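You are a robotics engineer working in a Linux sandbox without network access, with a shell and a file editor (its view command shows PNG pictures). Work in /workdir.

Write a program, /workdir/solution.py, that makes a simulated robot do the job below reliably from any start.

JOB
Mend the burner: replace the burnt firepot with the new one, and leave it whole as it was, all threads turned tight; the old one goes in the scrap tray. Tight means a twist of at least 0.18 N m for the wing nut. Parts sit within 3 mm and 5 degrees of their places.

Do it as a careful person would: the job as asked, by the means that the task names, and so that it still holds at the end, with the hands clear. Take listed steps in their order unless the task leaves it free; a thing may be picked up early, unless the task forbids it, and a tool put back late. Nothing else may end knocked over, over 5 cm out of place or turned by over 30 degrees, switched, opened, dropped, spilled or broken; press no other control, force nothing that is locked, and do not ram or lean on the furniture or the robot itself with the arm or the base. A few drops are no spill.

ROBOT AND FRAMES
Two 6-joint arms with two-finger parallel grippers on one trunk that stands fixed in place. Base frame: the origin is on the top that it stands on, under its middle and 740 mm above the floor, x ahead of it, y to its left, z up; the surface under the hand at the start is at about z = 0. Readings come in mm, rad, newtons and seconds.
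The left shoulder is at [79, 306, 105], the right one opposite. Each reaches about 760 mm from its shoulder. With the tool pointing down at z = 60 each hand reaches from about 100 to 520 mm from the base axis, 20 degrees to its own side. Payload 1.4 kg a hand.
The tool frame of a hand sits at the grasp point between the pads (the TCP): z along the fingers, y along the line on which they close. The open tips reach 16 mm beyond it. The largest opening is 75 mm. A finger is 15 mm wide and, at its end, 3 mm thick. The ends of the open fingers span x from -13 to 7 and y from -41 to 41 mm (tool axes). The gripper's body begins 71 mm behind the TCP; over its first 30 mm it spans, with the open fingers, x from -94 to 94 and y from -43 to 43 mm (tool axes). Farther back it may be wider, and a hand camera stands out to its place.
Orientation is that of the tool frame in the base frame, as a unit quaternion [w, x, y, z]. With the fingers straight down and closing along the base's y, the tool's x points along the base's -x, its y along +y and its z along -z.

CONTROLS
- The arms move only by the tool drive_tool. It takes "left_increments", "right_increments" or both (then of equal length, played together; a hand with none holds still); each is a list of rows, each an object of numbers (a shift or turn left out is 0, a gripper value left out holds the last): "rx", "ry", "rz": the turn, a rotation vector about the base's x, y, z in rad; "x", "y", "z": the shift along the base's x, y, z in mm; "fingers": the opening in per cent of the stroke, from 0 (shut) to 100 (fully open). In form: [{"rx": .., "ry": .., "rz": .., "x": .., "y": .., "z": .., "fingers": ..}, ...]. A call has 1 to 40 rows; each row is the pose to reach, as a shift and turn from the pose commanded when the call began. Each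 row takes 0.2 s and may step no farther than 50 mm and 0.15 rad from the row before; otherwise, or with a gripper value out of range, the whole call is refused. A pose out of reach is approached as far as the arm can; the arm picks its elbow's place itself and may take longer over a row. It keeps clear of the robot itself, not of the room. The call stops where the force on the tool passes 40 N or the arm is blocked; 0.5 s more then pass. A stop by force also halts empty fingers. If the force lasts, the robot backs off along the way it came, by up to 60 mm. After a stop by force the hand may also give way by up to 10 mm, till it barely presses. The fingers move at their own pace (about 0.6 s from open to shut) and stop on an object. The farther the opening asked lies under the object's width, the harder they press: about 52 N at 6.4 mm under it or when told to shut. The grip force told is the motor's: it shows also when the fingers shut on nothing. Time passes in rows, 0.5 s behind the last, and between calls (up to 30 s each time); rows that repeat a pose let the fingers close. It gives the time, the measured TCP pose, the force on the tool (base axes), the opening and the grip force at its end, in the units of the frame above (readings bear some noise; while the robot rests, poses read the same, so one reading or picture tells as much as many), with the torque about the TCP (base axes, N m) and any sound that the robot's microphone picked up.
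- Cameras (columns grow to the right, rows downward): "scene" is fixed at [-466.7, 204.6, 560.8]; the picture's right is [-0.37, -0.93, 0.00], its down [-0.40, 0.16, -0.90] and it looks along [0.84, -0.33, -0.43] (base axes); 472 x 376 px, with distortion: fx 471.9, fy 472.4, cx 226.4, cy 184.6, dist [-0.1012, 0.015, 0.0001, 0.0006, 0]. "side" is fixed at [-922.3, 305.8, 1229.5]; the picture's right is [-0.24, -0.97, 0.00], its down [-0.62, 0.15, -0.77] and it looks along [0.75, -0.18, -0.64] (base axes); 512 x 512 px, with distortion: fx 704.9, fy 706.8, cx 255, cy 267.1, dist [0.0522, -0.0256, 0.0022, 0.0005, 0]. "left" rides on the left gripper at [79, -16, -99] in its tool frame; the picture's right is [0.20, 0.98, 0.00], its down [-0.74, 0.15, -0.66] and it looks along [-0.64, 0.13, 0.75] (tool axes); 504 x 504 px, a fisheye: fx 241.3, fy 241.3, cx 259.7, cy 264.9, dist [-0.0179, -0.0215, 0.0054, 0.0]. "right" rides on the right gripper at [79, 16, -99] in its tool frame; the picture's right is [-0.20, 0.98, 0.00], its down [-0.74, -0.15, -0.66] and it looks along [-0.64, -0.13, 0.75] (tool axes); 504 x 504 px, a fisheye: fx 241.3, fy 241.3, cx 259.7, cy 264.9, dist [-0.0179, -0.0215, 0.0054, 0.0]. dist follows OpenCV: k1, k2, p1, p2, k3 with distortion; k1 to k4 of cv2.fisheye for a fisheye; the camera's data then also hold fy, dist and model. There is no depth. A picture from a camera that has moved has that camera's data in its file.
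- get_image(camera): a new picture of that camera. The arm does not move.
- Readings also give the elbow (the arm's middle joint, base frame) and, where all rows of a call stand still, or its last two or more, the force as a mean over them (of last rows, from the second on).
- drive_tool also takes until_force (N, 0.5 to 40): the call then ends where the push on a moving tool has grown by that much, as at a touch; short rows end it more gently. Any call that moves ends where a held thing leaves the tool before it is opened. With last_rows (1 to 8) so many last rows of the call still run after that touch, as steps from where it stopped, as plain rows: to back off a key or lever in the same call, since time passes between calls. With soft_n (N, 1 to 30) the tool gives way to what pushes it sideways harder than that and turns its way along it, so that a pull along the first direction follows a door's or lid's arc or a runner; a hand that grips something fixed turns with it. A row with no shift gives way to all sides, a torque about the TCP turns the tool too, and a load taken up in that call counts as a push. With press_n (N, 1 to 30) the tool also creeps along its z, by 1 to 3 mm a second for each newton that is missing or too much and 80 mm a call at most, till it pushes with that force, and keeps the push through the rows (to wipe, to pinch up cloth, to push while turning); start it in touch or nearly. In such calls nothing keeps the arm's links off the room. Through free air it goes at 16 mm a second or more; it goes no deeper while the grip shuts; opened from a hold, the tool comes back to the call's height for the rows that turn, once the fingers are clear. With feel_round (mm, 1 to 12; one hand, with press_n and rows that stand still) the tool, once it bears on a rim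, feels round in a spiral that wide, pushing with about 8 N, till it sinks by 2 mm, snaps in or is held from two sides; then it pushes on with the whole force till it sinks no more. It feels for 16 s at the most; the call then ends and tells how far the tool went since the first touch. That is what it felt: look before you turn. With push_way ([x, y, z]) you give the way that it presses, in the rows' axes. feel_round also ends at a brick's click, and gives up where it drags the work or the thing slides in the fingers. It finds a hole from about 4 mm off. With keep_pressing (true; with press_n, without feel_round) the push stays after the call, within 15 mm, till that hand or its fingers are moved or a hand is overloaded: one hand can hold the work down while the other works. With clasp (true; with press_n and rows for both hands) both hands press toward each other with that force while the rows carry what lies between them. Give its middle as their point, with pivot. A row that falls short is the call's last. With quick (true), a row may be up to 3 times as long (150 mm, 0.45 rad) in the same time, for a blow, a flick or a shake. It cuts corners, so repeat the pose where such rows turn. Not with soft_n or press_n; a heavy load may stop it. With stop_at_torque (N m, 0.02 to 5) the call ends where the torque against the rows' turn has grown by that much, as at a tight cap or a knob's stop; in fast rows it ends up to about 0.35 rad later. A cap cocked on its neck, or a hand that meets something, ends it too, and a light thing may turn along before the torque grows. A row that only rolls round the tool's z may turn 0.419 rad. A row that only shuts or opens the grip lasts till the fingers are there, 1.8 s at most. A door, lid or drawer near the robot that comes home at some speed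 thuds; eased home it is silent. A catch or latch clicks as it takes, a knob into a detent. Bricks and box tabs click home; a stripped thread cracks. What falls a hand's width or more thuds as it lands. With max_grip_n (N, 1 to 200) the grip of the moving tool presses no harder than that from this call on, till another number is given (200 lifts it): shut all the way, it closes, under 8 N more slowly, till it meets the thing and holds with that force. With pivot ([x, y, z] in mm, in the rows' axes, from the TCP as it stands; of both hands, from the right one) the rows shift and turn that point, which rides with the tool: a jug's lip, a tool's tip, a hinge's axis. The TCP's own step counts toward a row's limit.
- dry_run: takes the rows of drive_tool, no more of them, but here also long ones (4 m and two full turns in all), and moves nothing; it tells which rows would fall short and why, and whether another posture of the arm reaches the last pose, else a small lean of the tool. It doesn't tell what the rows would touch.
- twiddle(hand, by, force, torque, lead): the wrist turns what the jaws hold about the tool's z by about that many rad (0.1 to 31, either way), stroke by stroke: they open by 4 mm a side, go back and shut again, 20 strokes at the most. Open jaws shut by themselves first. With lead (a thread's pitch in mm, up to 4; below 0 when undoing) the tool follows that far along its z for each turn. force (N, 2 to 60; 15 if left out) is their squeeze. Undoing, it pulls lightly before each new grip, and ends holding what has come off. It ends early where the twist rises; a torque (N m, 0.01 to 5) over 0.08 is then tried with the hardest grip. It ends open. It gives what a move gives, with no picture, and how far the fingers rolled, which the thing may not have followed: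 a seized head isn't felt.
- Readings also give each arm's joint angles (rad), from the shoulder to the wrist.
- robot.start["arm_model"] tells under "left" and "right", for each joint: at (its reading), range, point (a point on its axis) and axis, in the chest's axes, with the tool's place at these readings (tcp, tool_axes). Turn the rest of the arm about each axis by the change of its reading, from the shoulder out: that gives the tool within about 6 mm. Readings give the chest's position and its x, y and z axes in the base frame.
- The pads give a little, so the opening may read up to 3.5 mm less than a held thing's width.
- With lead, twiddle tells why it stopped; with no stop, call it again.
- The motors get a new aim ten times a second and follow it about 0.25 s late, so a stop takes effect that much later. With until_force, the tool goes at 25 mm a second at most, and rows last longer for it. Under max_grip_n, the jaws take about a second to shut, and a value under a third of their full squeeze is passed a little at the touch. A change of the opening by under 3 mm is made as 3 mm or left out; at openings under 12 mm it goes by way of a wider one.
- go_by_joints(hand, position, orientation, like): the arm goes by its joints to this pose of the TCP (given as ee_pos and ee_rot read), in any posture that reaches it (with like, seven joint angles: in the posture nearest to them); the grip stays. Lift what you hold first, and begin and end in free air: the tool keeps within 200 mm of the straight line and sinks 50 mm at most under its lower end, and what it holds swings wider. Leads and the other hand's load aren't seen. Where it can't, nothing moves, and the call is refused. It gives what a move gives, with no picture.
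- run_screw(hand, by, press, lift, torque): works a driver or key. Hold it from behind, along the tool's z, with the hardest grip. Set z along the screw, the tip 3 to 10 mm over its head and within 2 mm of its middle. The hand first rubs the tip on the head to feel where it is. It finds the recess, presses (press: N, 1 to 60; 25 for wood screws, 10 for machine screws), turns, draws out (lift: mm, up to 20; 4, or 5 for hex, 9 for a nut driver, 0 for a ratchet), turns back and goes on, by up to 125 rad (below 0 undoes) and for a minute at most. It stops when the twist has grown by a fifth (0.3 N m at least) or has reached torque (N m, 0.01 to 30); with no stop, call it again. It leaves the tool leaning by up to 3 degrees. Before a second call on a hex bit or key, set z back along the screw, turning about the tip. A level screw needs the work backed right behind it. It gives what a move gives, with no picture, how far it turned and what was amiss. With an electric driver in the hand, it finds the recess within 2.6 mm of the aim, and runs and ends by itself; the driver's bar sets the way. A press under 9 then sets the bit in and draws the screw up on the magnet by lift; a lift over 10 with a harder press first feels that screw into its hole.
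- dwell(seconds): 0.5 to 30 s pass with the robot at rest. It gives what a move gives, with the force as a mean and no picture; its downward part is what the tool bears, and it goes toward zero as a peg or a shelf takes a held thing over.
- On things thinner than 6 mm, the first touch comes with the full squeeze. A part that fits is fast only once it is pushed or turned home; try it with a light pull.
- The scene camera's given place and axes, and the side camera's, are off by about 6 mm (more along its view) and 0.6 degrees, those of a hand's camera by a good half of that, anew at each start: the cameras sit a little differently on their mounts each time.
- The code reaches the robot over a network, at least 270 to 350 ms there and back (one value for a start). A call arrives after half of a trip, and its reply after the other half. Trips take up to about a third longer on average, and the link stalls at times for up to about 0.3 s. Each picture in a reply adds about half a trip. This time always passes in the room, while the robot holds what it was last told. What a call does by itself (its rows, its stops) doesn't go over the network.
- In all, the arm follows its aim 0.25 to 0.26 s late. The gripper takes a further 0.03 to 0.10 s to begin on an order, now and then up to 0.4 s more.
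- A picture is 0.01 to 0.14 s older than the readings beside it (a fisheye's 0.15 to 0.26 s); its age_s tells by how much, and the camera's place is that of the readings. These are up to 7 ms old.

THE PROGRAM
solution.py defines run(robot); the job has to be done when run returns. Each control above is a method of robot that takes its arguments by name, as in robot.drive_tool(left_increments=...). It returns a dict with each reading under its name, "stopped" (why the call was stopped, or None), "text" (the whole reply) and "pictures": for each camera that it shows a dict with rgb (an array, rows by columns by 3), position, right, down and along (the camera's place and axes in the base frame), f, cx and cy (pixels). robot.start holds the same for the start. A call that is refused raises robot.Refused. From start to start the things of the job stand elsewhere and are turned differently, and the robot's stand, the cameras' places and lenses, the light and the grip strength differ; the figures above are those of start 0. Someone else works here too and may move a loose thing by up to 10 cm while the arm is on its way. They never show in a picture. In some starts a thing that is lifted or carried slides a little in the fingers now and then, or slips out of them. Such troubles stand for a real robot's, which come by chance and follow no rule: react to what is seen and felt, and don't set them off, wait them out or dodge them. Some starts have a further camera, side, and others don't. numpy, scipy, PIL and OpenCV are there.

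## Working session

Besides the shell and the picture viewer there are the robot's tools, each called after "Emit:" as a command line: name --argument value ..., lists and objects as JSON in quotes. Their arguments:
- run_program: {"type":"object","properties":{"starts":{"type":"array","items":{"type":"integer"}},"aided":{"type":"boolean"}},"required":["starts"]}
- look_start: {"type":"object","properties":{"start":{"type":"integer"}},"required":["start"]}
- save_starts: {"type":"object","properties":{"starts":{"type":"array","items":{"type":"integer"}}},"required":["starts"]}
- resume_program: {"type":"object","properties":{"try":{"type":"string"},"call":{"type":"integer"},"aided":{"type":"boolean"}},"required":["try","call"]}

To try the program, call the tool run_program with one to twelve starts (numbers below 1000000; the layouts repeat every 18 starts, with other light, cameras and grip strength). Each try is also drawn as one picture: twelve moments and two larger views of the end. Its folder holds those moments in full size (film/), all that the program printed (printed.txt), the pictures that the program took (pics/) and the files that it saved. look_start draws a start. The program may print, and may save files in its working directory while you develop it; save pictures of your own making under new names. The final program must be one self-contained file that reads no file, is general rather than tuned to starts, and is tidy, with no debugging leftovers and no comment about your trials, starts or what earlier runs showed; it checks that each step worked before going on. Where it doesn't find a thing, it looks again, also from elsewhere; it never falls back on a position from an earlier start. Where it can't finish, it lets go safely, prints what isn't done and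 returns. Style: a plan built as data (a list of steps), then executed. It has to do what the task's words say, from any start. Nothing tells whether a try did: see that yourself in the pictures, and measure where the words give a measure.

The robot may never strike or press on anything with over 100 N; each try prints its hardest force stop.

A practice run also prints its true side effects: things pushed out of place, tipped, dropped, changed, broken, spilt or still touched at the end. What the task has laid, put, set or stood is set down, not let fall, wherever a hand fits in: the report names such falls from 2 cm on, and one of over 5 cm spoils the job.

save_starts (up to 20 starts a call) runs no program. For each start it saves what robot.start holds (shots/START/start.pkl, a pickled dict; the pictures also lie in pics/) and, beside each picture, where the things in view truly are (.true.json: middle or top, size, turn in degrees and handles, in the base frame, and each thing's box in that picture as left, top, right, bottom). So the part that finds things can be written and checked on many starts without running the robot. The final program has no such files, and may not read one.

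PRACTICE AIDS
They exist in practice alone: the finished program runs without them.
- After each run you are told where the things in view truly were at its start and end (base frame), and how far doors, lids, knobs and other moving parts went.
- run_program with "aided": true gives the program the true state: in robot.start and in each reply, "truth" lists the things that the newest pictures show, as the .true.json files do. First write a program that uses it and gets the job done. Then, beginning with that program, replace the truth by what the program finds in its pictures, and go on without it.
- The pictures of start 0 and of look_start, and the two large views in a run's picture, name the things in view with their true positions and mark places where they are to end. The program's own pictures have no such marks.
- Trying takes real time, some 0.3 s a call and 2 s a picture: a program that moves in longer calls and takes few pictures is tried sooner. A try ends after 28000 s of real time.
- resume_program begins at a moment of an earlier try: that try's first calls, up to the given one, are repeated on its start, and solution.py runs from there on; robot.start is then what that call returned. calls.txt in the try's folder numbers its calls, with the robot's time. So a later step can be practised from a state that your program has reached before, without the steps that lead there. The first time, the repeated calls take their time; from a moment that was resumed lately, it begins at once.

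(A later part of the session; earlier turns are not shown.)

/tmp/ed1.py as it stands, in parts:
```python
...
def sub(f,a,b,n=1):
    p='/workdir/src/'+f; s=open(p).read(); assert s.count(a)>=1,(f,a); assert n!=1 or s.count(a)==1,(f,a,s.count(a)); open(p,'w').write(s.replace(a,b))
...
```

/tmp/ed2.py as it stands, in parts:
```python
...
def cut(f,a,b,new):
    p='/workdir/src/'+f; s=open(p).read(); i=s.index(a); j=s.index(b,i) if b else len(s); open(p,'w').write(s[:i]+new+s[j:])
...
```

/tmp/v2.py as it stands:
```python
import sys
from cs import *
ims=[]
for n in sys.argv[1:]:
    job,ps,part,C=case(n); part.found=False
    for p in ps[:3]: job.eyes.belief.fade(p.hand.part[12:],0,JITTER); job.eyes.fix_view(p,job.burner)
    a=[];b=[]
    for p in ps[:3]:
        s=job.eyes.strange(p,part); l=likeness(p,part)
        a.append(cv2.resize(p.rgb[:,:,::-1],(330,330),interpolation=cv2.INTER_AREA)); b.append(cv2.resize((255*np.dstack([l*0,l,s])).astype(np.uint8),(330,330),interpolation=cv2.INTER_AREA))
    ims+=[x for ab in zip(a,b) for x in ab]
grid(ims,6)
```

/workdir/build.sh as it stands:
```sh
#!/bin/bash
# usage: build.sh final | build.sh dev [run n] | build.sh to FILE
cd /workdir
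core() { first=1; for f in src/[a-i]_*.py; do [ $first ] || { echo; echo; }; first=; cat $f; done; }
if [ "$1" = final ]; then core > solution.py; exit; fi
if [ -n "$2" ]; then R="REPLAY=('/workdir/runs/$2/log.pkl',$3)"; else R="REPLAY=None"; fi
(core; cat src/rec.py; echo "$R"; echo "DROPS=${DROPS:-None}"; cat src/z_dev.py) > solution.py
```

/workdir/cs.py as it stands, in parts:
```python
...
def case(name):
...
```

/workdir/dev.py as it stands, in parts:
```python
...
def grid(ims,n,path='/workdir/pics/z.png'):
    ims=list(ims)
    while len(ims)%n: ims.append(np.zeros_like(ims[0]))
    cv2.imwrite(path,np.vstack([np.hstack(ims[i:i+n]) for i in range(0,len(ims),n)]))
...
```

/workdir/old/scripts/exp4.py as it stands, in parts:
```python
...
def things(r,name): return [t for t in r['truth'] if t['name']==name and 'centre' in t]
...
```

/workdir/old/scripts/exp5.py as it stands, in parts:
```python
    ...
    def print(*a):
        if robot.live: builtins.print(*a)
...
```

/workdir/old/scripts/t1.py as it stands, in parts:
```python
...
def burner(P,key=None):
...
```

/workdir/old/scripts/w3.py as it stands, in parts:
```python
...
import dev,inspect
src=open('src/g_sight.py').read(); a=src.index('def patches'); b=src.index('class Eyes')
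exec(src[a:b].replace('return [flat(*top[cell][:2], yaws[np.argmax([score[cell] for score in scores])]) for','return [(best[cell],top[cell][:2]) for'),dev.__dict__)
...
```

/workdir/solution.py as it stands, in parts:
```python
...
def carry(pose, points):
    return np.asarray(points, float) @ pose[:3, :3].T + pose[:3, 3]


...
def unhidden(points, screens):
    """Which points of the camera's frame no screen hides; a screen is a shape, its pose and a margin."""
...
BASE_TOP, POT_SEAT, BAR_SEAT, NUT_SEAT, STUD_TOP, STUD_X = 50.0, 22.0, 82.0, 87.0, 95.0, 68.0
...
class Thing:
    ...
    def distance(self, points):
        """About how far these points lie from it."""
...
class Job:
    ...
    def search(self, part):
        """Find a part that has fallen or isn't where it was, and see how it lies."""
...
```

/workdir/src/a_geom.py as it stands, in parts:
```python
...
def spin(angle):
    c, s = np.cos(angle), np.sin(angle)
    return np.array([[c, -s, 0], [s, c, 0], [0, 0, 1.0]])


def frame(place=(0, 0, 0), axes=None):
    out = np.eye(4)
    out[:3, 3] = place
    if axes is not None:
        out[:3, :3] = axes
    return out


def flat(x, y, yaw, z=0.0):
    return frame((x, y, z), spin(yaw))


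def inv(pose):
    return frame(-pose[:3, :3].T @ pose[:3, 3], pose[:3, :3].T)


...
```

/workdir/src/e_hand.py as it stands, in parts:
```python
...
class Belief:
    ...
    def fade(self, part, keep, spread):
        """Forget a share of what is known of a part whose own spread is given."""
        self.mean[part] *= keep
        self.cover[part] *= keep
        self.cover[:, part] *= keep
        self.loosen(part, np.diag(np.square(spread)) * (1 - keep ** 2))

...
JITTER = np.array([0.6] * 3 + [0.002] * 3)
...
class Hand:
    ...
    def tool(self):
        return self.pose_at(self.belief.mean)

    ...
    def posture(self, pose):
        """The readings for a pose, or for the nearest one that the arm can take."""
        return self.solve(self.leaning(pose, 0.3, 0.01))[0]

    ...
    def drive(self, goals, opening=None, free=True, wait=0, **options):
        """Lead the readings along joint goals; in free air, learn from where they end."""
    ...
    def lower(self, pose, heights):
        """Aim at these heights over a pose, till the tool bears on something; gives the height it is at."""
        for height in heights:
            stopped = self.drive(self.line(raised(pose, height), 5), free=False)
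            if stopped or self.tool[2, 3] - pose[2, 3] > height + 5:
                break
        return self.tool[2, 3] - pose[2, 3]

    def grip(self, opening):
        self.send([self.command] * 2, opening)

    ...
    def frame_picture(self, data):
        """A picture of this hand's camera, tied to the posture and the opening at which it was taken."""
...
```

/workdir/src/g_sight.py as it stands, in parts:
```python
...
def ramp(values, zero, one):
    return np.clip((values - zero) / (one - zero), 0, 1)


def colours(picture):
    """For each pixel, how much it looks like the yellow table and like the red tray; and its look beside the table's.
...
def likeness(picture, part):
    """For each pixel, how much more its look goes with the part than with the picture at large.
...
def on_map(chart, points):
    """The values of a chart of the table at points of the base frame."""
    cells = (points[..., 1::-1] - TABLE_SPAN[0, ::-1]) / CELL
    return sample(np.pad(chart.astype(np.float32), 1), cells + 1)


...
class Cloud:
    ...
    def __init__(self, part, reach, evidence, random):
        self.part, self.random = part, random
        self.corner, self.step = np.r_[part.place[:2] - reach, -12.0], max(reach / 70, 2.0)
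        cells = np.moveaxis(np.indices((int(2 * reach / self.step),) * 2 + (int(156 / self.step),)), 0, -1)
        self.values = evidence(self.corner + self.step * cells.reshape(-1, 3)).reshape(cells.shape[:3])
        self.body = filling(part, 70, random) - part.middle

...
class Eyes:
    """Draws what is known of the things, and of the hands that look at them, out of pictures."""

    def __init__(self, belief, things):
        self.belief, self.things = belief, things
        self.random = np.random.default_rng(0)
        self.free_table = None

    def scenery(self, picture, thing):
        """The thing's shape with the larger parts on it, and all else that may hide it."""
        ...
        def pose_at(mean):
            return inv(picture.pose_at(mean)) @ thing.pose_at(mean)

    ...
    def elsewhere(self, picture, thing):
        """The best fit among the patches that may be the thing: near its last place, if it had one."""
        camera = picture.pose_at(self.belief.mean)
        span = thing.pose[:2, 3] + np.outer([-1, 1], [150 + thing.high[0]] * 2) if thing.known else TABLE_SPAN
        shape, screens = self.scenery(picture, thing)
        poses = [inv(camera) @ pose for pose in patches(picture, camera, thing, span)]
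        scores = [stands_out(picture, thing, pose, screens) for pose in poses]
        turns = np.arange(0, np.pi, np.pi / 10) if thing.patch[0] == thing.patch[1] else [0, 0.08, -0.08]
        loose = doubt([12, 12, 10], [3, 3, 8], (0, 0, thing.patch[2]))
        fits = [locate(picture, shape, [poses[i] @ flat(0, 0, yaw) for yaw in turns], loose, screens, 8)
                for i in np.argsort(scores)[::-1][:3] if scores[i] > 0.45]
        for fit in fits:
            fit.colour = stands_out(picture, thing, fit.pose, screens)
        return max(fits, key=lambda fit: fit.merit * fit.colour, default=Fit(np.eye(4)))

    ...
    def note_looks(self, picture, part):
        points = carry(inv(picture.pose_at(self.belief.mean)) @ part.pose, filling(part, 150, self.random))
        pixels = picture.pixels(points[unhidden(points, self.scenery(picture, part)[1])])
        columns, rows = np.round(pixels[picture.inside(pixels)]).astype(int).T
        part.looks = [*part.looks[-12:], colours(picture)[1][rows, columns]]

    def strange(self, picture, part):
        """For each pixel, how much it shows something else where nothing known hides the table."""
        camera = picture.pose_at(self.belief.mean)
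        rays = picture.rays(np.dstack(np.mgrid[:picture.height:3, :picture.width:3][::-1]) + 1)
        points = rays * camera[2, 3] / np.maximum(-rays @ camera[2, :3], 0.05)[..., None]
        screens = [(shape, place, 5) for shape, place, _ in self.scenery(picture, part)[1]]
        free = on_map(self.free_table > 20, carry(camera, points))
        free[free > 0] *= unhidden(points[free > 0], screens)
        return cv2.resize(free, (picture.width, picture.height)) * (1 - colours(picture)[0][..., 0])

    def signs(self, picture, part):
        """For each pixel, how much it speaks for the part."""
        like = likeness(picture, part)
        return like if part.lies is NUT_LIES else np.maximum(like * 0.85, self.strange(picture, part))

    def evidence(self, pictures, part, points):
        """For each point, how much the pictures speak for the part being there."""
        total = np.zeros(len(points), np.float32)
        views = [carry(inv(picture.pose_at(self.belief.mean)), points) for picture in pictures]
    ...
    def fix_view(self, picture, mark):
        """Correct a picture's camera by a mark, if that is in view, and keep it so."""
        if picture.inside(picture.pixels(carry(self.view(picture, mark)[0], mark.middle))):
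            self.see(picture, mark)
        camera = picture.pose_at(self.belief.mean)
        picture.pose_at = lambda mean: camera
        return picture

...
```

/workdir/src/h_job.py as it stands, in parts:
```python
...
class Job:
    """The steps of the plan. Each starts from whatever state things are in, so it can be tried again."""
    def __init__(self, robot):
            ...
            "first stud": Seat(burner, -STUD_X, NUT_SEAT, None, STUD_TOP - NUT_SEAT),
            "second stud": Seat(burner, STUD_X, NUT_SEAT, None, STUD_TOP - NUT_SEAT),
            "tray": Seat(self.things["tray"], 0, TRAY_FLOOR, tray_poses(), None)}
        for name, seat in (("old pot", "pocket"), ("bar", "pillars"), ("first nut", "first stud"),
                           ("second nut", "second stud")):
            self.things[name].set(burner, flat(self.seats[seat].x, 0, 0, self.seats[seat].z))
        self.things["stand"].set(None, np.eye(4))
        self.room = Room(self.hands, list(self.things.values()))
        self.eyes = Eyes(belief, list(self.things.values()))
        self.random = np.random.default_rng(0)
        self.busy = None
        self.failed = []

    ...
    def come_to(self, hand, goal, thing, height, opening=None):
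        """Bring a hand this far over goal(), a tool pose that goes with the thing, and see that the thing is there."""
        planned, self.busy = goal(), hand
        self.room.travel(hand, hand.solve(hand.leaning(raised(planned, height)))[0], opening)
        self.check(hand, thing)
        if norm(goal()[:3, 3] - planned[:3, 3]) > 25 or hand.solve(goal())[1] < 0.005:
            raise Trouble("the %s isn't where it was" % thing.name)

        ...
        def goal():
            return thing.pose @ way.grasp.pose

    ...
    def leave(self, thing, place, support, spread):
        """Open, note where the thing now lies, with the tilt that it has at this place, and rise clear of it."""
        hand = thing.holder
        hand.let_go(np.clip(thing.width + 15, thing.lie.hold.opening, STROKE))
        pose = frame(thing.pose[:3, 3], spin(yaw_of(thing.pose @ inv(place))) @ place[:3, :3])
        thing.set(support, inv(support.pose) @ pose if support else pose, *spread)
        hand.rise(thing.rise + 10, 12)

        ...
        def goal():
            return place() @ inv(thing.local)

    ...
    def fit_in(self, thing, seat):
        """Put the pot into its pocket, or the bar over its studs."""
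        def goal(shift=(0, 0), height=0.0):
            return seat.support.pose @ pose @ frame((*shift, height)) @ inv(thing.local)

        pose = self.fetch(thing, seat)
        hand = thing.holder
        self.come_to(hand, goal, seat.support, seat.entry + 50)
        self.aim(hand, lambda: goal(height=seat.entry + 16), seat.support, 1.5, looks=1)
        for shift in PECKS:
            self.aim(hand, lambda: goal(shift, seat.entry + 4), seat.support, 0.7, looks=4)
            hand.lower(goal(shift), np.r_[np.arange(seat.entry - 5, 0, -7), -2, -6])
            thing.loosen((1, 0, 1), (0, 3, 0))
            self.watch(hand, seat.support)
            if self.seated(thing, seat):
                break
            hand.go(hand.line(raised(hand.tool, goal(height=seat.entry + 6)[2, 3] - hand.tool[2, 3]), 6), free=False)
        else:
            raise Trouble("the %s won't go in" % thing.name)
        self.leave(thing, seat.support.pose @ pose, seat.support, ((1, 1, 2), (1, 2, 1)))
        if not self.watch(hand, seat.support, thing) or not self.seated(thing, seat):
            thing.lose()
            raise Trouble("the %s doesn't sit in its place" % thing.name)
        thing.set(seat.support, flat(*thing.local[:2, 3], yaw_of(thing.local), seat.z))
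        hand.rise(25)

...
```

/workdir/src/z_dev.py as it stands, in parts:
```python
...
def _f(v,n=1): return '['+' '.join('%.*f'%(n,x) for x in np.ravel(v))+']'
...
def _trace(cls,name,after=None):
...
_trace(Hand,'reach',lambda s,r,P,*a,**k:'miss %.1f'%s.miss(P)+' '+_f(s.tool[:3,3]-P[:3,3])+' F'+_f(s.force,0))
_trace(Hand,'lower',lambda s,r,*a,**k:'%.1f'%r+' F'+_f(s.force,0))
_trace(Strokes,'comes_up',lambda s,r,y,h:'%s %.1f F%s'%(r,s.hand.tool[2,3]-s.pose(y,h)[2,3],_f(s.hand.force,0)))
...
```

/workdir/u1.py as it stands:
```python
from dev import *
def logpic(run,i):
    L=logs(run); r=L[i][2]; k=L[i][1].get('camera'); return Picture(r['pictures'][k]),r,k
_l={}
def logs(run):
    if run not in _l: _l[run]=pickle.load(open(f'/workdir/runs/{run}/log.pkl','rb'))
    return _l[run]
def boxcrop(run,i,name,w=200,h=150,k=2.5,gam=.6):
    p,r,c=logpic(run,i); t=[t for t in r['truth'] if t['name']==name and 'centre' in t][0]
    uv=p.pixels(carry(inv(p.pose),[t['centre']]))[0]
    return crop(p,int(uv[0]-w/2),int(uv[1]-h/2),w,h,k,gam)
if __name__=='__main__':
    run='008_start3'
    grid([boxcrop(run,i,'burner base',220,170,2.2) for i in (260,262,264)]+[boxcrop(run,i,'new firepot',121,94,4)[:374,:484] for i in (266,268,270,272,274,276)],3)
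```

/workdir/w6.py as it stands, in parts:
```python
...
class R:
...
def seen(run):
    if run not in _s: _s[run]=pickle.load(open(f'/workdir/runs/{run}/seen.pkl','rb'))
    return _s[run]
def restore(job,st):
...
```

```bash
cd /workdir; cat > /tmp/e22.py <<'EOF'
import sys; sys.path.insert(0,'/tmp')
from ed1 import sub
from ed2 import cut
E='e_hand.py'; H='h_job.py'; G='g_sight.py'; F='f_room.py'; Z='z_dev.py'; D='d_models.py'
sub(E,'''    def grip(self, opening):''','''    def wiggle(self, pose, point):
        """Go round a pose in a small spiral, with slight turns about the upright through a point."""
        angles = np.arange(24) * 0.8
        steps = [flat(*(0.8 + 0.1 * a) * spin(a)[:2, 0], 0.015 * np.sin(1.6 * a)) for a in angles] + [np.eye(4)]
        self.drive([self.posture(frame(point) @ step @ frame(-point) @ pose) for step in steps], free=False)

    def grip(self, opening):''')
sub(H,'''            hand.lower(goal(shift), np.r_[np.arange(seat.entry - 5, 0, -7), -2, -6])
''','''            height = hand.lower(goal(shift), heights)
            if height > 8:
                hand.wiggle(goal(shift, height - 4.5), thing.place)
                hand.lower(goal(shift), heights[heights < height - 4])
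''')
sub(H,'''        hand = thing.holder
        self.come_to(hand, goal, seat.support, seat.entry + 50)''','''        hand, heights = thing.holder, np.r_[np.arange(seat.entry - 5, 0, -7), -2, -6]
        self.come_to(hand, goal, seat.support, seat.entry + 50)''')
sub(Z,"_trace(Hand,'lower'","_trace(Hand,'wiggle',lambda s,r,P,*a:_f(s.tool[:3,3]-P[:3,3])+' F'+_f(s.force,0))\n_trace(Hand,'lower'")
EOF
./py /tmp/e22.py; ./build.sh dev; cat fake.py | head -60; cat tcase.py; cat cs.py
```

```text
"""A kinematic stand-in for the robot and the things, to catch plain bugs and check planning without the simulator."""
import pickle,json,sys,time,numpy as np,os
G={}; exec(compile(open('/workdir/solution.py').read(),'solution.py','exec'),G); globals().update({k:v for k,v in G.items() if not k.startswith('__')})
class Fake:
    class Refused(Exception): pass
    def __init__(s,n):
        s.start=pickle.load(open(f'/workdir/shots/{n}/start.pkl','rb')); s.true={}
        for c in ('scene','side','left','right'):
            f=f'/workdir/shots/{n}/pics/000_{c}.true.json'
            for t in json.load(open(f))['things'] if os.path.exists(f) else []:
                if 'centre' in t: s.true[t['name']]=flat(*t['centre'][:2],np.radians(t['yaw']))@frame((0,-15*(t['name']=='burner base'),0))
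        s.state={k:v for k,v in s.start.items() if k not in('pictures','truth')}; s.least={}; s.strokes=0
        s.L={h:Linkage(s.start,h) for h in('left','right')}; s.cmd={h:s.L[h].tool(s.L[h].angles(s.start[h+'_joint angles'])) for h in s.L}
        B=Belief(); s.leaf=Thing('leaflet',leaflet_shape(),B); s.leaf.set(None,s.true['leaflet'])
    def get_image(s,camera): s.state['t']+=.5; return {'pictures':{camera:s.start['pictures'][camera]}}
    def drive_tool(s,**k):
        s.state['stopped']=None; s.state['text']=''
        for h in s.L:
            rows=k.get(h+'_increments')
            if not rows: continue
            hand=Dev.job.hands[h=='right']
            last=T0=s.cmd[h]; L=s.L[h]; q=L.angles(s.state[h+'_joint angles']); F=FRICTION
            assert 1<=len(rows)<=40
            for w in rows:
                T=frame(T0[:3,3]+[w['x'],w['y'],w['z']],turn([w['rx'],w['ry'],w['rz']])@T0[:3,:3]); d=apart(last,T); m=3 if k.get('quick') else 1
                assert np.linalg.norm(d[:3])<=50*m and np.linalg.norm(d[3:])<=.15*m,d
                a,st=L.solve(T); last=T
                if L.room(a)<-1e-3 or st<-.12: note('out of reach',h,L.room(a),st)
                a=a+hand.sag_slope(a)[:,-1]; q=np.clip(q,a-F,a+F)
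                m,r=hand.balls(q,load=hand.burden); g=(s.leaf.distance(m)-r).min(); key=Fake.step
                s.least[key]=min(s.least.get(key,999),g)
                if 'fingers' in w: s.state[h+'_finger_gap']=max(w['fingers']*.75,Fake.width)
            s.cmd[h]=T; s.state[h+'_joint angles']=list(np.insert(q/L.signs+JOINT_ZEROS,2,0)); s.state['t']=round(s.state['t']+len(rows)*.2+.85,1)
            s.state[h+'_ft_torque']=[0,0,.05]
            if Fake.tight and k.get('stop_at_torque',1)<.2: s.state['stopped']='torque'; s.state[h+'_ft_torque']=[0,0,.5]
        return dict(s.state)
Fake.step='wake'; Fake.width=13.5; Fake.tight=True
def survey(job):
    r=Dev.rec.robot; Fake.step='survey'
    for hand,(swing,roll) in itertools.product(job.hands,OVERVIEWS[0]): job.room.travel(hand,high_posture(-swing*np.sign(hand.linkage.foot[1,3]),roll))
    for n in('burner','tray','new pot','leaflet'): job.things[n].set(None,r.true[Dev.names[n]])
    cells=plane(TABLE_SPAN,CELL); bare=(cells[...,0]>110)&(cells[...,0]<800)&(abs(cells[...,1])<650)
    for n in('burner','tray','new pot','leaflet'): bare&=job.things[n].distance(cells+[0,0,1.])>12
    job.eyes.free_table=CELL*cv2.distanceTransform(np.pad(bare,1).astype(np.uint8),cv2.DIST_L2,5)[1:-1,1:-1]
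PLAN[1]=PLAN[1]._replace(action=survey)
def wrapstep(a):
    def f(job,*x):
        Fake.step=a.__name__
        if x: Fake.width=x[0].lie.hold.width
        return a(job,*x)
    return f
PLAN[:]=[s._replace(action=wrapstep(s.action)) for s in PLAN]
Eyes.see=lambda *a:True
Hand.find_mount=lambda *a:1
def lower(self,pose,heights): self.go(self.line(pose,5),free=False); return 0
Hand.lower=lower
Strokes.comes_up=lambda s,y,h:Fake.step=='take_off'
Job.tighten=lambda *a:True
Recorder.save=lambda s:None
if __name__=='__main__':
import sys
from cs import *
BEST=[]; import dev; _p=Cloud.poses
def pic(*a):
    r=_p(*a); BEST.append(max(k[0][0] for k in r)); return r
Cloud.poses=pic
for n in [n for pat in sys.argv[1:] for n in names(pat)]:
    job,ps,part,C=case(n); t0=time.time(); T=C['T']; part.found=False
    if not hasattr(T,'fixed'):
        for p in ps[:3]:
            job.eyes.belief.fade(p.hand.part[12:],0,JITTER); job.eyes.fix_view(p,job.burner)
    if T['reach']==50 and norm(part.place-C['place'])>40 and '32_0' not in n: continue
    ok=job.eyes.track_down(ps,part,max(T['reach'],70)); t=C['truth']
    print(n[9:],part.name[-3:],T['reach'],ok,'d',np.round(part.place-C['place']).astype(int),'lie',part.lie.tilt,'tilt %.0f/%d'%(np.degrees(tilt_of(part.pose)),t['tilt']),'yaw %.0f'%np.degrees(wrap(yaw_of(part.pose)-np.radians(t['yaw']),np.pi)),'best %.2f'%BEST[-1],flush=True)
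from dev import *
from w6 import R,restore,NAMES
def case(name):
    C=pickle.load(open(f'/workdir/cases/{name}.pkl','rb')); T=C['T']; job=Job(R(C['start'])); H={h.side:h for h in job.hands}; restore(job,T['state']); ps=[]
    for (call,side,geared,gap),data in zip(T['pictures'],C['pics']):
        h=H[side]; keep=h.geared,h.gap; h.geared,h.gap=geared,gap; ps.append(h.frame_picture(data)); h.geared,h.gap=keep
    part=job.things[T['name']]; part.looks=list(T['colours']); job.eyes.free_table=T['state']['free']
    B=C['burner']; TB=flat(*B['centre'][:2],np.radians(B['yaw']))@frame((0,-15,0))
    if abs(yaw_of(inv(TB)@job.burner.pose))>np.pi/2: TB=TB@flat(0,0,np.pi)
    C['place']=carry(job.burner.pose@inv(TB),C['truth']['centre']) if norm(np.array(C['truth']['centre'])-TB[:3,3])<170 else np.array(C['truth']['centre'])
    return job,ps,part,C
def names(pat=''): return [os.path.basename(f)[:-4] for f in sorted(glob.glob('/workdir/cases/*'+pat+'*.pkl'))]
```

```bash
cd /workdir; sed -n 60,80p fake.py; (./py fake.py 0 1 2 3 4 5 6 7 8 9 10 11 12 13 14 15 16 > /tmp/fake6.txt 2>&1 &) ; ./py tcase.py 015_start42 015_start59 2>&1 | tail -12
```

```text
if __name__=='__main__':
    for n in map(int,sys.argv[1:]):
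        os.makedirs(f'/tmp/fake/{n}',exist_ok=True); os.chdir(f'/tmp/fake/{n}')
        t=time.time(); r=Fake(n); print(n,end=' '); run(r)
        print('  cpu',round(time.time()-t),'t',round(r.state['t']),'calls',len(Dev.rec.log),'leaf',{k:int(v) for k,v in r.least.items() if v<30},[l.split()[3][0]+l.split()[-1] for l in open('notes.txt') if l.split()[2:3]==['taken']],flush=True)
42_00 pot 200 False d [38 13 85] lie (0, 0) tilt 2/64 yaw 23 best 0.09
42_01 pot 420 True d [ 378 -219  -23] lie (0, 0) tilt 25/64 yaw 28 best 0.10
42_02 pot 70 False d [ 341 -226  -49] lie (81, 0) tilt 81/64 yaw 20 best -0.30
59_00 bar 200 True d [-1  0  0] lie (0, 0) tilt 1/0 yaw -0 best 0.31
59_01 bar 70 True d [-1  0  1] lie (0, 0) tilt 0/0 yaw -1 best 0.18
59_02 bar 200 True d [0 0 0] lie (0, 0) tilt 1/0 yaw -0 best 0.27
59_03 bar 70 True d [-1  0  0] lie (0, 0) tilt 1/0 yaw -0 best 0.21
59_04 pot 200 True d [-2 -2  0] lie (0, 0) tilt 21/21 yaw -0 best 0.57
59_05 pot 70 True d [-2 -3  0] lie (0, 0) tilt 21/21 yaw -0 best 0.55
```

```bash
cd /workdir; cat > /tmp/q2.py <<'EOF'
from cs import *
import dev
from w6 import seen,logs
def burner_looks(run,upto):
    L=logs(run); job=Job(R(L[0][2])); H={h.side:h for h in job.hands}
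    for s in [s for s in seen(run)['seen'] if s['i']<upto and s['share']>.42 and s['name']=='burner'][-13:]:
        restore(job,s['state']); p=H[s['side']].frame_picture(L[s['i']][2]['pictures'][s['side']]); job.eyes.note_looks(p,job.burner)
    return job.burner.looks
job,ps,part,C=case('015_start42_00'); part.found=False
job.burner.looks=burner_looks('015_start42',C['T']['pictures'][0][0])
ims=[]
for p in ps[:3]:
    job.eyes.belief.fade(p.hand.part[12:],0,JITTER); job.eyes.fix_view(p,job.burner)
    lb=likeness(p,job.burner); l=likeness(p,part)
    ims+=[p.rgb[:,:,::-1],(255*np.dstack([lb,l,l*0])).astype(np.uint8)]
grid([cv2.resize(i[20:300,130:430],(330,308)) for i in ims],6)
EOF
cp /tmp/q2.py q2.py; ./py q2.py; rm q2.py; cat /tmp/fake6.txt
```

```text
0 The burner is mended.
  cpu 32 t 685 calls 308 leaf {'wake': 5} ['l0', 'l0', 'l0', 'r8', 'r8', 'l0', 'l0', 'l0']
1 The burner is mended.
  cpu 20 t 659 calls 311 leaf {} ['l0', 'l8', 'l0', 'l42', 'l0', 'l0', 'l0', 'l8']
2 The burner is mended.
  cpu 24 t 680 calls 323 leaf {} ['r0', 'r0', 'r0', 'r0', 'r55', 'r0', 'r0', 'r0', 'r0']
3 The burner is mended.
  cpu 22 t 662 calls 309 leaf {'wake': 0} ['l0', 'r0', 'r0', 'r0', 'r0', 'r0', 'r4', 'r0']
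```

View /workdir/pics/z.png

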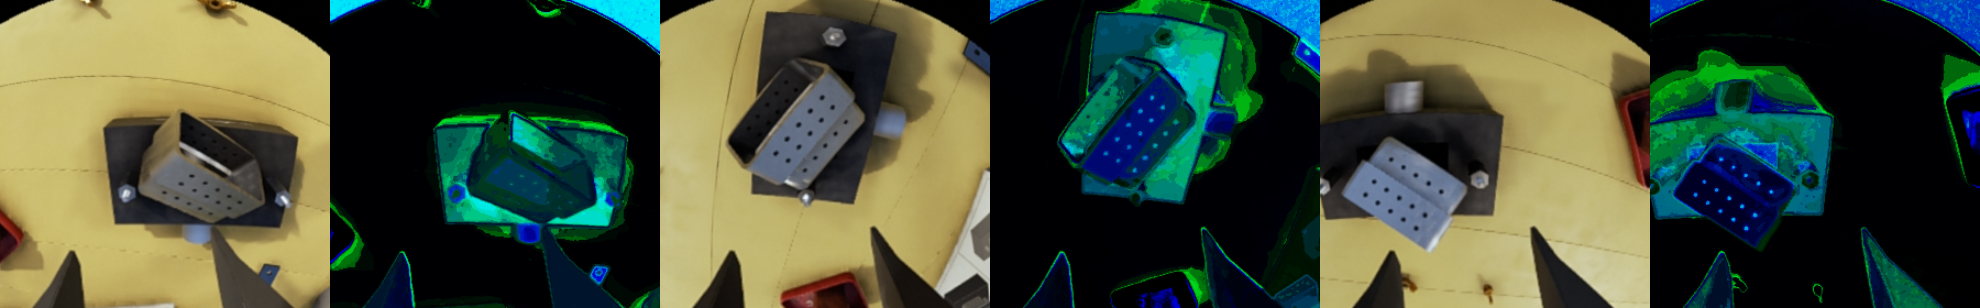

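```bash
cd /workdir; cp src/g_sight.py /tmp/g_before.py; cat > /tmp/e23.py <<'EOF'
import sys; sys.path.insert(0,'/tmp')
from ed1 import sub
from ed2 import cut
G='g_sight.py'; H='h_job.py'
cut(G,'    def strange(','    def signs(','''    def strange(self, picture, part):
        """For each pixel, how much it shows something else where the table, or the burner's dark top, is due."""
        def due(height, within):
            points = rays * (camera[2, 3] - height) / np.maximum(-rays @ camera[2, :3], 0.05)[..., None]
            free = np.float32(within(carry(camera, points)))
            free[free > 0] *= unhidden(points[free > 0], screens)
            return cv2.resize(free, (picture.width, picture.height))

        camera, burner = picture.pose_at(self.belief.mean), self.things[0]
        rays = picture.rays(np.dstack(np.mgrid[:picture.height:3, :picture.width:3][::-1]) + 1)
        screens = [(shape, place, 5) for shape, place, _ in self.scenery(picture, part)[1]]
        table = due(0, lambda points: on_map(self.free_table > 20, points))
        top = due(BASE_TOP + 6, lambda points: burner.distance(points) < 7)
        light = np.log(picture.tone[..., 1])
        lighter = ramp(light - np.percentile(light[top > 0], 30), 0.2, 0.45) if top.any() else 0
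        return (table + top * lighter) * (1 - colours(picture)[0][..., 0])

''')
EOF
./py /tmp/e23.py; head -12 dev.py; cp solution.py /tmp/sol_keep.py; ./build.sh dev;  cp /tmp/v2.py v2_.py; ./py v2_.py 015_start42_00 015_start59_02; rm v2_.py; ./py tcase.py 015_start42 015_start59 2>&1 | tail -12
```

```text
import numpy as np, cv2, json, pickle, glob, sys, time, os
np.set_printoptions(precision=2,suppress=True,linewidth=170)
def load(*names):
    g=globals()
    for n in names: exec(compile(open(f'/workdir/src/{n}.py').read(),n,'exec'),g)
from scipy.optimize import least_squares
load('a_geom')
def getpic(path):
    d=json.load(open(path[:-4]+'.json')); d['rgb']=cv2.imread(path)[:,:,::-1]
    return Picture(d)
def crop(pic,x,y,w,h,k=3,gam=0.7):
    im=pic.rgb[:,:,::-1]
42_00 pot 200 True d [ 0 -1  0] lie (81, 0) tilt 63/64 yaw 0 best 0.30
42_01 pot 420 True d [ 0 -1 -1] lie (81, 0) tilt 64/64 yaw 0 best 0.22
42_02 pot 70 False d [ 341 -226  -49] lie (81, 0) tilt 81/64 yaw 20 best -0.30
59_00 bar 200 True d [-1  0  0] lie (0, 0) tilt 1/0 yaw -0 best 0.33
59_01 bar 70 True d [-1  0  1] lie (0, 0) tilt 0/0 yaw -1 best 0.20
59_02 bar 200 True d [0 0 0] lie (0, 0) tilt 1/0 yaw -0 best 0.28
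59_03 bar 70 True d [-1  0  0] lie (0, 0) tilt 1/0 yaw -0 best 0.21
59_04 pot 200 True d [-1 -2  0] lie (0, 0) tilt 21/21 yaw -0 best 0.57
59_05 pot 70 True d [-2 -3  0] lie (0, 0) tilt 21/21 yaw -0 best 0.55
```

View /workdir/pics/z.png

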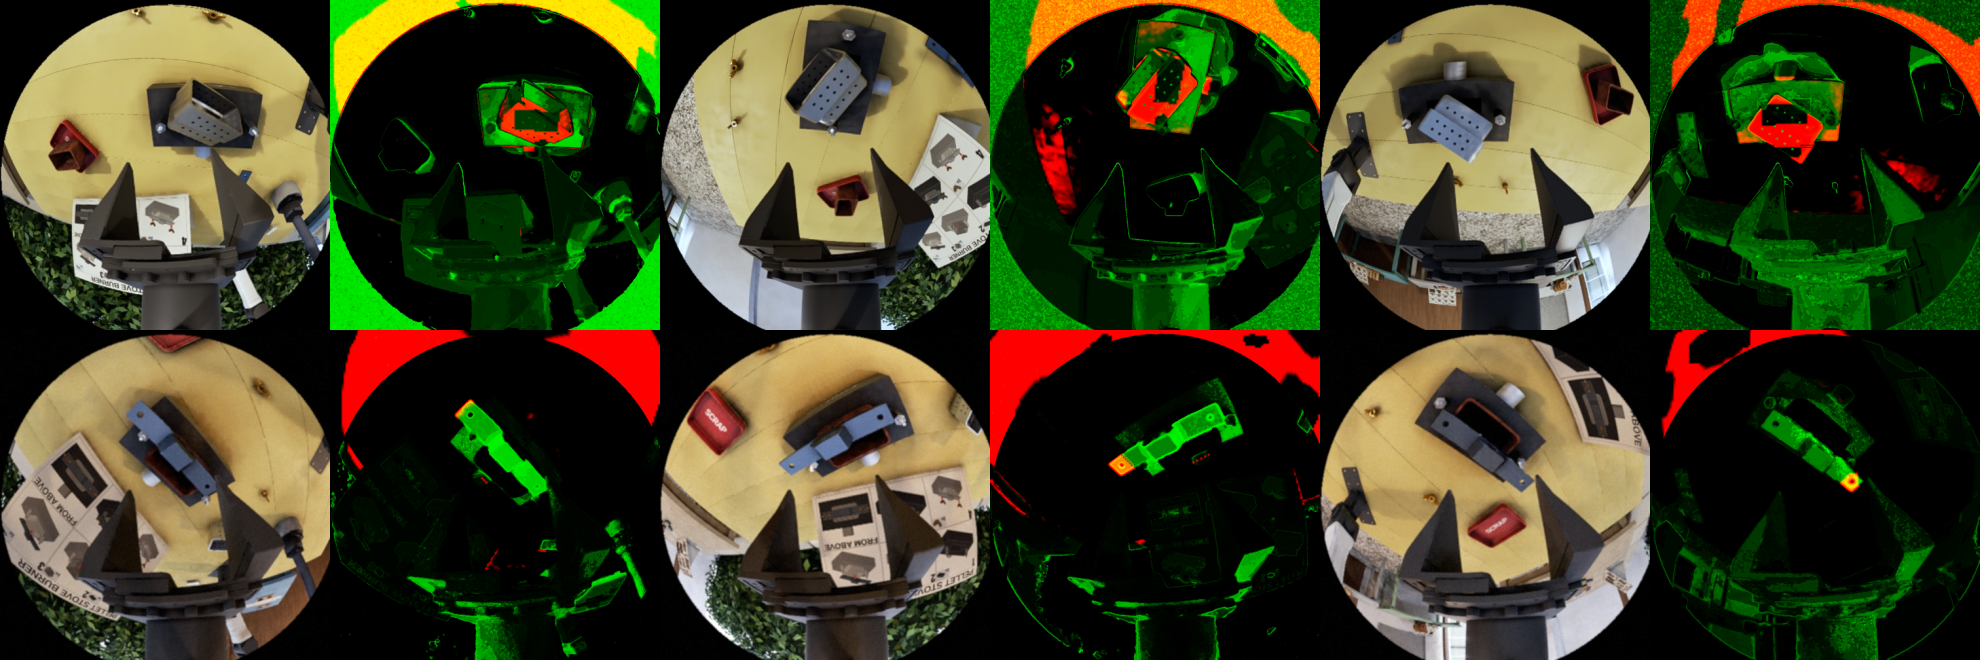

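```bash
cd /workdir; cat > /tmp/e24.py <<'EOF'
import sys; sys.path.insert(0,'/tmp')
from ed1 import sub
G='g_sight.py'; H='h_job.py'
sub(G,'''        camera, burner = picture.pose_at(self.belief.mean), self.things[0]
''','''        camera = picture.pose_at(self.belief.mean)
''')
sub(G,'lambda points: burner.distance(points) < 7)','lambda points: (np.abs(carry(inv(self.burner.pose), points)[..., :2]) < (90, 52)).all(-1))')
sub(G,'''    def __init__(self, belief, things):
        self.belief, self.things = belief, things
''','''    def __init__(self, belief, things, burner):
        self.belief, self.things, self.burner = belief, things, burner
''')
sub(H,'Eyes(belief, list(self.things.values()))','Eyes(belief, list(self.things.values()), burner)')
EOF
./py /tmp/e24.py; ./build.sh dev; ls cases | wc -l; ls /tmp/tc*.txt 2>/dev/null; (./py tcase.py 0 > /tmp/tc_v6.txt 2>&1 &); sleep 420; cat /tmp/fake6.txt | paste - - | cut -c1-170
```

```text
129
0 The burner is mended.	  cpu 32 t 685 calls 308 leaf {'wake': 5} ['l0', 'l0', 'l0', 'r8', 'r8', 'l0', 'l0', 'l0']
1 The burner is mended.	  cpu 20 t 659 calls 311 leaf {} ['l0', 'l8', 'l0', 'l42', 'l0', 'l0', 'l0', 'l8']
2 The burner is mended.	  cpu 24 t 680 calls 323 leaf {} ['r0', 'r0', 'r0', 'r0', 'r55', 'r0', 'r0', 'r0', 'r0']
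3 The burner is mended.	  cpu 22 t 662 calls 309 leaf {'wake': 0} ['l0', 'r0', 'r0', 'r0', 'r0', 'r0', 'r4', 'r0']
4 The burner is mended.	  cpu 32 t 696 calls 311 leaf {'wake': 16, 'discard': 27, 'fit_in': 27, 'screw_on': 29} ['l0', 'l0', 'l0', 'l55', 'l0', 'l0', 'l0', 'l0']
5 The burner is mended.	  cpu 23 t 647 calls 300 leaf {'wake': 11} ['r0', 'r4', 'r0', 'r0', 'r0', 'r0', 'r0', 'r4']
6 The burner is mended.	  cpu 22 t 654 calls 306 leaf {'wake': -2} ['r0', 'r0', 'r0', 'r42', 'r16', 'r0', 'r0', 'r0']
7 The burner is mended.	  cpu 29 t 663 calls 302 leaf {'wake': 27} ['l0', 'l0', 'l0', 'r16', 'r8', 'l0', 'l0', 'l0']
8 The burner is mended.	  cpu 25 t 662 calls 310 leaf {'wake': 10, 'fit_in': 27} ['l0', 'r0', 'r0', 'r8', 'l8', 'r0', 'l0', 'r0']
9 The burner is mended.	  cpu 27 t 653 calls 306 leaf {} ['r0', 'r0', 'r0', 'r0', 'r8', 'r0', 'r0', 'r0']
10 The burner is mended.	  cpu 27 t 656 calls 304 leaf {} ['l0', 'l0', 'l0', 'l42', 'l0', 'l0', 'l0', 'l0']
11 The burner is mended.	  cpu 33 t 693 calls 311 leaf {'wake': 18, 'discard': 29} ['l8', 'l0', 'l0', 'l42', 'r8', 'l0', 'l8', 'l0']
12 The burner is mended.	  cpu 31 t 646 calls 303 leaf {} ['r0', 'r0', 'r0', 'r24', 'r0', 'r0', 'r0', 'r0']
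13 The burner is mended.	  cpu 52 t 701 calls 310 leaf {'fit_in': 27} ['l0', 'l4', 'l0', 'r42', 'r0', 'l0', 'l0', 'r0']
14 The burner is mended.	  cpu 37 t 657 calls 306 leaf {'wake': 19} ['l0', 'r0', 'r0', 'r8', 'r0', 'r0', 'l0', 'r0']
15 The burner is mended.	  cpu 34 t 670 calls 304 leaf {'wake': 0} ['l0', 'l0', 'l0', 'r0', 'r0', 'l0', 'l0', 'l0']
16 The burner is mended.	  cpu 33 t 645 calls 303 leaf {} ['r0', 'r0', 'r0', 'r0', 'r0', 'r0', 'r0', 'r0']
```

```bash
cd /workdir; sleep 400; wc -l /tmp/tc_v6.txt; awk '{print}' /tmp/tc_v6.txt | python3 -c "
import sys,re
for l in sys.stdin:
    m=re.search(r'd \[\s*(-?\d+)\s+(-?\d+)\s+(-?\d+)\]',l)
    if not m: print(l.strip()); continue
    d=max(abs(int(x)) for x in m.groups())
    if 'False' in l or d>30: print(l.strip())
" 2>/dev/null || grep -c False /tmp/tc_v6.txt; grep -n "^DROPS\|^REPLAY" solution.py
```

```text
105 /tmp/tc_v6.txt
26_04 pot 200 True d [ -7 -33   0] lie (81, 0) tilt 81/81 yaw -3 best 0.60
26_05 pot 50 True d [ -7 -31   0] lie (81, 0) tilt 81/81 yaw -3 best 0.60
26_06 pot 200 True d [ -6 -31   0] lie (81, 0) tilt 81/81 yaw -3 best 0.60
26_08 pot 200 True d [ -5 -36   0] lie (81, 0) tilt 81/81 yaw -5 best 0.60
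26_09 pot 50 True d [ -4 -36   0] lie (81, 0) tilt 81/81 yaw -4 best 0.59
26_10 pot 200 True d [  0 -37   0] lie (81, 0) tilt 81/81 yaw -3 best 0.59
26_11 pot 50 True d [  0 -36   0] lie (81, 0) tilt 81/81 yaw -3 best 0.58
32_00 nut 200 True d [106  75  -4] lie (90, 0) tilt 90/0 yaw 1 best 0.46
32_01 nut 50 True d [107  73   0] lie (180, 0) tilt 180/0 yaw -8 best 0.46
42_00 pot 200 True d [-12  50  18] lie (0, 81) tilt 50/78 yaw -34 best 0.29
46_00 nut 200 True d [ -70 -274   95] lie (0, 0) tilt 1/0 yaw -28 best 0.47
2346:REPLAY=None
2347:DROPS=None
```

```bash
cd /workdir; ls cases | grep "42_00\|46_00\|32_00"; sleep 100; tail -24 /tmp/tc_v6.txt | cut -c1-90
```

```text
013_start32_00.pkl
014_start42_00.pkl
014_start46_00.pkl
015_start42_00.pkl
49_07 bar 50 True d [-22  -7   0] lie (0, 0) tilt 0/0 yaw -2 best 0.56
49_08 pot 200 True d [-8 -7  0] lie (81, 0) tilt 81/34 yaw 9 best 0.34
49_09 pot 50 True d [0 0 1] lie (0, 0) tilt 33/34 yaw -3 best 0.33
49_10 bar 200 True d [-18  -5   0] lie (0, 0) tilt 0/0 yaw -2 best 0.60
49_11 bar 50 True d [-19  -6   0] lie (0, 0) tilt 0/0 yaw -2 best 0.56
50_00 bar 200 True d [0 0 1] lie (0, 0) tilt 0/0 yaw -0 best 0.26
50_01 bar 50 True d [ 0 -1  0] lie (0, 0) tilt 0/0 yaw -0 best 0.20
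50_02 pot 200 True d [ 8 -1  0] lie (0, 0) tilt 0/0 yaw -0 best 0.55
50_03 pot 50 True d [8 0 0] lie (0, 0) tilt 0/0 yaw -0 best 0.52
50_04 bar 200 True d [ 6 -4  0] lie (0, 0) tilt 0/0 yaw 0 best 0.60
50_05 bar 50 True d [ 6 -4  0] lie (0, 0) tilt 0/0 yaw 0 best 0.53
50_06 nut 200 True d [ 8 -1  0] lie (90, 0) tilt 90/90 yaw -0 best 0.50
50_07 nut 50 True d [ 7 -2  0] lie (90, 0) tilt 90/90 yaw -2 best 0.47
50_08 nut 200 True d [-3 -2 -1] lie (90, 0) tilt 90/90 yaw -2 best 0.55
50_09 nut 50 True d [-2 -2 -2] lie (90, 0) tilt 90/90 yaw 0 best 0.49
50_10 nut 200 True d [ 9 -2  0] lie (90, 0) tilt 90/90 yaw 1 best 0.50
50_11 nut 50 True d [ 9 -2  0] lie (90, 0) tilt 90/90 yaw -1 best 0.49
50_12 nut 200 True d [ 9 -2  0] lie (0, 0) tilt 0/0 yaw -1 best 0.54
50_13 nut 50 True d [ 9 -2  0] lie (0, 0) tilt 0/0 yaw -1 best 0.51
42_00 pot 200 True d [ 0 -1  0] lie (81, 0) tilt 63/64 yaw 0 best 0.52
42_01 pot 420 True d [ 0 -1 -1] lie (81, 0) tilt 64/64 yaw 0 best 0.34
42_02 pot 70 False d [ 341 -226  -49] lie (81, 0) tilt 81/64 yaw 20 best -0.30
59_00 bar 200 True d [-1  0  0] lie (0, 0) tilt 1/0 yaw -0 best 0.32
59_01 bar 70 True d [-1  0  1] lie (0, 0) tilt 0/0 yaw -1 best 0.20
```

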